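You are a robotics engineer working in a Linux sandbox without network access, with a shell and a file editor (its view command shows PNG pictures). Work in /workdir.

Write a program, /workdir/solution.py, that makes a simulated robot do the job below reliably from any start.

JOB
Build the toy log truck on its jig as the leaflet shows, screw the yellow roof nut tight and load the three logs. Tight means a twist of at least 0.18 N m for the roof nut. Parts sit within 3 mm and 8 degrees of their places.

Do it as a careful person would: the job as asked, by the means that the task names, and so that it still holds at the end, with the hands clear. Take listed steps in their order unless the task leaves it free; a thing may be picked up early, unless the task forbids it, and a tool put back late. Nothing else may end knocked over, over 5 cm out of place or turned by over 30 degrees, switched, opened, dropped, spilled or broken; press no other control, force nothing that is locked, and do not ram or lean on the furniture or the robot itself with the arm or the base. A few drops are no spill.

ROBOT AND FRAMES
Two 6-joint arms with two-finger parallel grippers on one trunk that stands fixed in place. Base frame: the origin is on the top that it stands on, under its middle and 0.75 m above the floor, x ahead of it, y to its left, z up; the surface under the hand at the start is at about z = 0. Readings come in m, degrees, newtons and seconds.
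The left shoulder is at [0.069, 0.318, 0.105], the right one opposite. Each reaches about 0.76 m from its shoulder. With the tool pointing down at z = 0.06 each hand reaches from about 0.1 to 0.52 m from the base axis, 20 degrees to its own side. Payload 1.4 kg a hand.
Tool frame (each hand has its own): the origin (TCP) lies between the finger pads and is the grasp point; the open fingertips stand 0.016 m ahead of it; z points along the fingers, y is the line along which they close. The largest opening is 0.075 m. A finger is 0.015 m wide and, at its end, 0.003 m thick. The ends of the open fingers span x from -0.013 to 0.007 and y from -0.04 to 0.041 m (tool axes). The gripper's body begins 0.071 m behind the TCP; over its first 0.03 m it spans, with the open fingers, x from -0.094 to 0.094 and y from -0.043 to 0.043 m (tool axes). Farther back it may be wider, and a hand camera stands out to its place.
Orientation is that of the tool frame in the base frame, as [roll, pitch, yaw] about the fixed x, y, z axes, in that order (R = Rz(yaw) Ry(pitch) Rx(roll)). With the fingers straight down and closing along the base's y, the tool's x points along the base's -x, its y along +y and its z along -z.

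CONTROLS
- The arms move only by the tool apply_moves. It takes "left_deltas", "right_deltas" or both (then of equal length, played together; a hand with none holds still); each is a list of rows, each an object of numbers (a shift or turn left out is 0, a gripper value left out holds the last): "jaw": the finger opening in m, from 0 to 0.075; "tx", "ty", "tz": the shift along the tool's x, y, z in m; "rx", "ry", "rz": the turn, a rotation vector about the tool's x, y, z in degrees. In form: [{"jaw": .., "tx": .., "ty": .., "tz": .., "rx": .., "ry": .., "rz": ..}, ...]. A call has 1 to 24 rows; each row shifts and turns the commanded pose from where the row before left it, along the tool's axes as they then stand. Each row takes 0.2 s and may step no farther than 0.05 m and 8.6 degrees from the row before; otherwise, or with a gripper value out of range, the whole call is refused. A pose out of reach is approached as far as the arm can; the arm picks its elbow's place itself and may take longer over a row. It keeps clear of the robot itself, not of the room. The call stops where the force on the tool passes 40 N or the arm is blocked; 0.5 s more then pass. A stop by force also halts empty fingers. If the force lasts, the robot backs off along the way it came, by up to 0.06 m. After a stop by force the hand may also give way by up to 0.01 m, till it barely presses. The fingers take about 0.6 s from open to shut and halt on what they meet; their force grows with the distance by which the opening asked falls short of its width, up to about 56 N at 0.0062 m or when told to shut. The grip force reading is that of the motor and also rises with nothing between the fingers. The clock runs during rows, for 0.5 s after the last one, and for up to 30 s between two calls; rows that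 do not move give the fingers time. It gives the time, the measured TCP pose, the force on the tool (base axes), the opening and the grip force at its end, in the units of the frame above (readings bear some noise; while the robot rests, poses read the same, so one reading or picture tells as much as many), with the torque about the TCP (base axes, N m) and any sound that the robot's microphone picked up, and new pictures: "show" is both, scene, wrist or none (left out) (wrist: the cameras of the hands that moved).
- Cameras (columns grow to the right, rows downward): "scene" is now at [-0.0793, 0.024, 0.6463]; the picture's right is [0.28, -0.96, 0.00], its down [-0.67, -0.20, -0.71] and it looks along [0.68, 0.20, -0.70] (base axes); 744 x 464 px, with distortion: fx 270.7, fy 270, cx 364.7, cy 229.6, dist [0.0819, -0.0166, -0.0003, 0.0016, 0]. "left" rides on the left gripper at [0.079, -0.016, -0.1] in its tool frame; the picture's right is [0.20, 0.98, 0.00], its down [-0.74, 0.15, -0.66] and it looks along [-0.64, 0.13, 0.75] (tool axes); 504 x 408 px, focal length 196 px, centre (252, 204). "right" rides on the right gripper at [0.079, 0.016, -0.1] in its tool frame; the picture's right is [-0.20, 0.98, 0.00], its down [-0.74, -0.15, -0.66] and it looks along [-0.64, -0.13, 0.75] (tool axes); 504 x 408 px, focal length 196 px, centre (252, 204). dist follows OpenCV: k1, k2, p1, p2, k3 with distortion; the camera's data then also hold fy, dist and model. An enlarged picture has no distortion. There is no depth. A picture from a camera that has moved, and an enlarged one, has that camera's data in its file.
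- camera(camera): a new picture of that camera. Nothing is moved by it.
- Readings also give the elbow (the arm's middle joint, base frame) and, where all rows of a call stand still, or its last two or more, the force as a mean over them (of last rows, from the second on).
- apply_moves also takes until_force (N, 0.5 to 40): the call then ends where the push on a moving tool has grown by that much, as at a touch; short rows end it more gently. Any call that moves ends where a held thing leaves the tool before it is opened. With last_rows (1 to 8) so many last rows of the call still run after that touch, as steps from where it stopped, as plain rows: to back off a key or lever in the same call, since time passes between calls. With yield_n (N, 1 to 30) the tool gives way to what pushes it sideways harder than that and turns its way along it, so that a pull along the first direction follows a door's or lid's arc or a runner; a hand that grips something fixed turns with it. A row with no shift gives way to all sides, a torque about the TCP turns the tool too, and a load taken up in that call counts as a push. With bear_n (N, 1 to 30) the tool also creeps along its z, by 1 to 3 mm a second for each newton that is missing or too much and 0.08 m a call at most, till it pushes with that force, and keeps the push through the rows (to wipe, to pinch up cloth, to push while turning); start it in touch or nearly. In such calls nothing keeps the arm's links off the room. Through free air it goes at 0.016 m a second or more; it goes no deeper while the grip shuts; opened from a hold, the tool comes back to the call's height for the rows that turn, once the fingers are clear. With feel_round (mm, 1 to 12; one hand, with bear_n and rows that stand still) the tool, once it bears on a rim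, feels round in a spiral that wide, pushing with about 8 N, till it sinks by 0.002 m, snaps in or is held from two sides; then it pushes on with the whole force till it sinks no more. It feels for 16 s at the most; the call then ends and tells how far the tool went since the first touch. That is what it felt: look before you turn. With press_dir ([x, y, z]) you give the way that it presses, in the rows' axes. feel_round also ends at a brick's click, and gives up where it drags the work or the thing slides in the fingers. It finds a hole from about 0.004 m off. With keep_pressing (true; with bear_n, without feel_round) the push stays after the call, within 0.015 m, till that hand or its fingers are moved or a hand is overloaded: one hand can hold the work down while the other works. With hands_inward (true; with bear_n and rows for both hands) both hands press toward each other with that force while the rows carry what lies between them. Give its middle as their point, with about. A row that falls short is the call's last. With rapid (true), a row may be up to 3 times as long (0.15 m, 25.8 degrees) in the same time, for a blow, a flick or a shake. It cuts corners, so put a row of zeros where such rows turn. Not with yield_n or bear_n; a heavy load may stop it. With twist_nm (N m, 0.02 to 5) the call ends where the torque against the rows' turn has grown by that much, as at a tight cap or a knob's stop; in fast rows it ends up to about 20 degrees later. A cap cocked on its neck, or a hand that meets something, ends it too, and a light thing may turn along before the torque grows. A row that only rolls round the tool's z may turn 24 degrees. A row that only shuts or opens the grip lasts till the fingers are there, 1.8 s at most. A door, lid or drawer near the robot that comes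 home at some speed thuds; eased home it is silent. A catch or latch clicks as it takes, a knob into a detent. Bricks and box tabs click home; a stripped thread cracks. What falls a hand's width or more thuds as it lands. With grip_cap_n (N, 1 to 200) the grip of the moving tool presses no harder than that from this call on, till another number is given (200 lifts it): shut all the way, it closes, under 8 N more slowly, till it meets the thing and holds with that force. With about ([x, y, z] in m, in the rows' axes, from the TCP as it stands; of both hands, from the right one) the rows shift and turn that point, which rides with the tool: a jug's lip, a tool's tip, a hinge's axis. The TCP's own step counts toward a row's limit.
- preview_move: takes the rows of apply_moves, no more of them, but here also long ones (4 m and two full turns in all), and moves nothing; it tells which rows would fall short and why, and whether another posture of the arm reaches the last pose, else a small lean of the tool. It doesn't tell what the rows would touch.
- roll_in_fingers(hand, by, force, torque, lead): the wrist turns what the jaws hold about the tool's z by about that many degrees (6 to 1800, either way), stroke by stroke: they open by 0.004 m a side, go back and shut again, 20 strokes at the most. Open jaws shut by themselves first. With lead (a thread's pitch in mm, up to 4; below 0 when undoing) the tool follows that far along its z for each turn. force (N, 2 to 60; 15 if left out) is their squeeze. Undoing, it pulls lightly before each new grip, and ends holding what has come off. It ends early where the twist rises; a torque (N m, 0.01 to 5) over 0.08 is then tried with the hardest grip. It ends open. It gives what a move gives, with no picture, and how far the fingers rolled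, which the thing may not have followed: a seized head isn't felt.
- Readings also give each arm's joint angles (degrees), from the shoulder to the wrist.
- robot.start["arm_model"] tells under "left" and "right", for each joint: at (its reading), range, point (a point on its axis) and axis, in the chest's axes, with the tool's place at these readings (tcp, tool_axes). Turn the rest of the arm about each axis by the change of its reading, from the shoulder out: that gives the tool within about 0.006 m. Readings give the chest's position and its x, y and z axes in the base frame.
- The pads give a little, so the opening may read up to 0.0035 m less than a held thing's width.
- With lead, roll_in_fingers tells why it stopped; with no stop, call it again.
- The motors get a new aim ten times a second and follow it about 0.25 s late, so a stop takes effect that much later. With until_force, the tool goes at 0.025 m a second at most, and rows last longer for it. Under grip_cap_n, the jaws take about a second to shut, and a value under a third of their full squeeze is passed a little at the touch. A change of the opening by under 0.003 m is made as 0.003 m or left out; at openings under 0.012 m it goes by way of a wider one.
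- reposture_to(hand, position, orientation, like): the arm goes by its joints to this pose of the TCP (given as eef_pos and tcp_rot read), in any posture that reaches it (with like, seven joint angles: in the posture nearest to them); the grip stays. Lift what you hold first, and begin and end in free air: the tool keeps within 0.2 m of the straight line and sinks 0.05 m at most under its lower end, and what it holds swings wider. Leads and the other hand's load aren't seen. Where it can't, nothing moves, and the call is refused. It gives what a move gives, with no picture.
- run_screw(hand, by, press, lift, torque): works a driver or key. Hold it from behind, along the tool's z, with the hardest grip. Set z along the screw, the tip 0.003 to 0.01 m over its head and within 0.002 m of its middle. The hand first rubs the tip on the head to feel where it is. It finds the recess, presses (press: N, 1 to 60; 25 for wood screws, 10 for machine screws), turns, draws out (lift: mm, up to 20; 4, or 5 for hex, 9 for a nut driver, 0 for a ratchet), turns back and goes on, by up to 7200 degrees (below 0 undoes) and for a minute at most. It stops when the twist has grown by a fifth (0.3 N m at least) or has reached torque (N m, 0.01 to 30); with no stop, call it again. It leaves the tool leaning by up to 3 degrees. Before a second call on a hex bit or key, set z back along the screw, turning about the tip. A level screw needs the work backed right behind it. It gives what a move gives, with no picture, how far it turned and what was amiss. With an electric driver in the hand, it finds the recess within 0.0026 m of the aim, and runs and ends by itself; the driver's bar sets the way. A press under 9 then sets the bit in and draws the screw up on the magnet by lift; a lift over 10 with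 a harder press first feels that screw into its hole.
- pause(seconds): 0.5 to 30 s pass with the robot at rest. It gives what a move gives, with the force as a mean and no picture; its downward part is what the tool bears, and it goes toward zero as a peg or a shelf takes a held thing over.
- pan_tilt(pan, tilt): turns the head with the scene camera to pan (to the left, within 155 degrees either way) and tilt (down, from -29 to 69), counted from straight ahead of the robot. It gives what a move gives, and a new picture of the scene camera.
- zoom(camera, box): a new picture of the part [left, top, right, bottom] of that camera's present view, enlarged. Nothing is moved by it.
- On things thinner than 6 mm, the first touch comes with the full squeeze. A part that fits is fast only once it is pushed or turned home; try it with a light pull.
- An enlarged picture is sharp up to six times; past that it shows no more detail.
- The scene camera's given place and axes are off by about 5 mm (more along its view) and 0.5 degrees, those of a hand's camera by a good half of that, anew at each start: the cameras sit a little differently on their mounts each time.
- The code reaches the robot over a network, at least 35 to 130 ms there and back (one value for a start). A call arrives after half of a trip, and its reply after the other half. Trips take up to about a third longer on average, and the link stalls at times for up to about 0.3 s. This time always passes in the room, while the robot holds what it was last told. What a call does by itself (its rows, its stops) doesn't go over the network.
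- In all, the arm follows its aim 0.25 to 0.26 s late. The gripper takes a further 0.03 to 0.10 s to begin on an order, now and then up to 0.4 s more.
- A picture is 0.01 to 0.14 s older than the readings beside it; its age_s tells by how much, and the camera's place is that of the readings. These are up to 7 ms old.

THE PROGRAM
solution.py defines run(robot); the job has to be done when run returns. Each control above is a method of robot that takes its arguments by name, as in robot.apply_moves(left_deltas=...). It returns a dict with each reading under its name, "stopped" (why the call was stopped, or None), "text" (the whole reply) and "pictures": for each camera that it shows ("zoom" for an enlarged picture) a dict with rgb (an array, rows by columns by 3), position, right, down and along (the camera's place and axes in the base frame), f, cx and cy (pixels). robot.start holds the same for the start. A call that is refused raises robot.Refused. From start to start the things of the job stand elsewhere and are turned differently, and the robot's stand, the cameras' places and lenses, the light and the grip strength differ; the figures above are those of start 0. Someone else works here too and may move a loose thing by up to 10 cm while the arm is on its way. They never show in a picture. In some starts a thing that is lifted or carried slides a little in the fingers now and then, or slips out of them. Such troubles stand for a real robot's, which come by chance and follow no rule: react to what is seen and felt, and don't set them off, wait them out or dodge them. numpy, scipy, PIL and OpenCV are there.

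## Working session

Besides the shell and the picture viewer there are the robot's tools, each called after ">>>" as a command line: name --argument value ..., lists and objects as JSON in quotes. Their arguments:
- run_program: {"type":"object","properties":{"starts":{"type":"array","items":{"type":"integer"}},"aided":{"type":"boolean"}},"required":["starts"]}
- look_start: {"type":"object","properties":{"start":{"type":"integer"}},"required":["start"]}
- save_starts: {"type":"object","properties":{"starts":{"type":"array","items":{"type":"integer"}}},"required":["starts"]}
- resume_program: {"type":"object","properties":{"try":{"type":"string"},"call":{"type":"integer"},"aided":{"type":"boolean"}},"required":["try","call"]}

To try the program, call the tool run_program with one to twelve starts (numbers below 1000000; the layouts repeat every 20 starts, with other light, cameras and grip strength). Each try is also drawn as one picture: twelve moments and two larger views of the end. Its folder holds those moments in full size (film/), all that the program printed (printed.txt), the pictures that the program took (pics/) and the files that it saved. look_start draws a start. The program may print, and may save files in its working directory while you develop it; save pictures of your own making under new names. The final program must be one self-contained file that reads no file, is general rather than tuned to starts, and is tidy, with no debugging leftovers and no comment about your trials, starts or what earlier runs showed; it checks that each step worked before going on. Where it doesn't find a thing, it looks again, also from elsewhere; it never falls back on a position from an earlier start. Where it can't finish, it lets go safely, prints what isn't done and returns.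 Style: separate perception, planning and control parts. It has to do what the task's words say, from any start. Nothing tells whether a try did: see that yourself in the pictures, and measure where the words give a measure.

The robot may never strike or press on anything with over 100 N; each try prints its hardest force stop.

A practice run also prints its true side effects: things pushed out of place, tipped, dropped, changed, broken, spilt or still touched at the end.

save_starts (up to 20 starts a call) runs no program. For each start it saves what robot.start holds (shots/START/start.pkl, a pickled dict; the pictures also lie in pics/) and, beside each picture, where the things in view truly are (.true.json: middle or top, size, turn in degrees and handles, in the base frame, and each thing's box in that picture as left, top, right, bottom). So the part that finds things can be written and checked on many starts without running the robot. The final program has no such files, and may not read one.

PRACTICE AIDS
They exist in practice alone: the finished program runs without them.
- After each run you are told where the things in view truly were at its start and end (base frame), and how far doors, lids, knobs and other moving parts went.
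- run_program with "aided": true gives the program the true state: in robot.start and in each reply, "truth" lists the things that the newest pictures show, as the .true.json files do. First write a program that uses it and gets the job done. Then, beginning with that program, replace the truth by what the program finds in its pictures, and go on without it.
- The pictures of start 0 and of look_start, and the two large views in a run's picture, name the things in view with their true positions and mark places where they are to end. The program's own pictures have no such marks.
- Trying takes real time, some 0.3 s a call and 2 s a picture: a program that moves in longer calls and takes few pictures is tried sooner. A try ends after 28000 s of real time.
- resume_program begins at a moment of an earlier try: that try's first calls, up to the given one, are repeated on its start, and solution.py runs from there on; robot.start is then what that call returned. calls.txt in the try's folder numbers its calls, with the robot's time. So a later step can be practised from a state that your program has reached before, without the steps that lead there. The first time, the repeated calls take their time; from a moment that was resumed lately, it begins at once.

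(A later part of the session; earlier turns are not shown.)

View /workdir/tmp/m214.png

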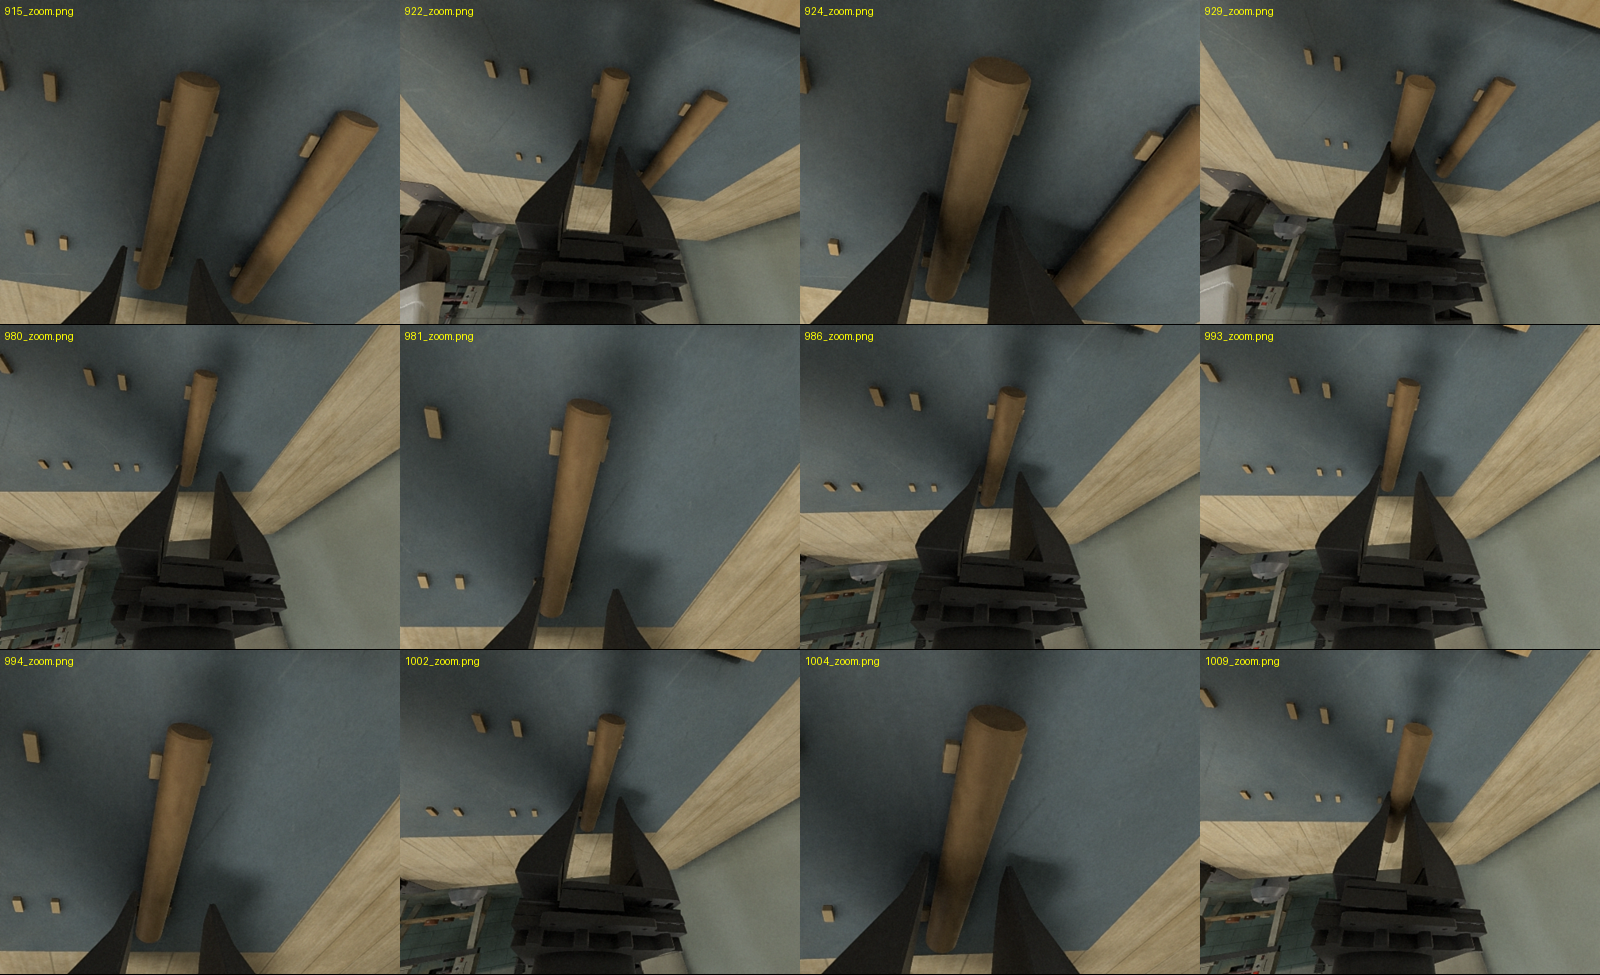

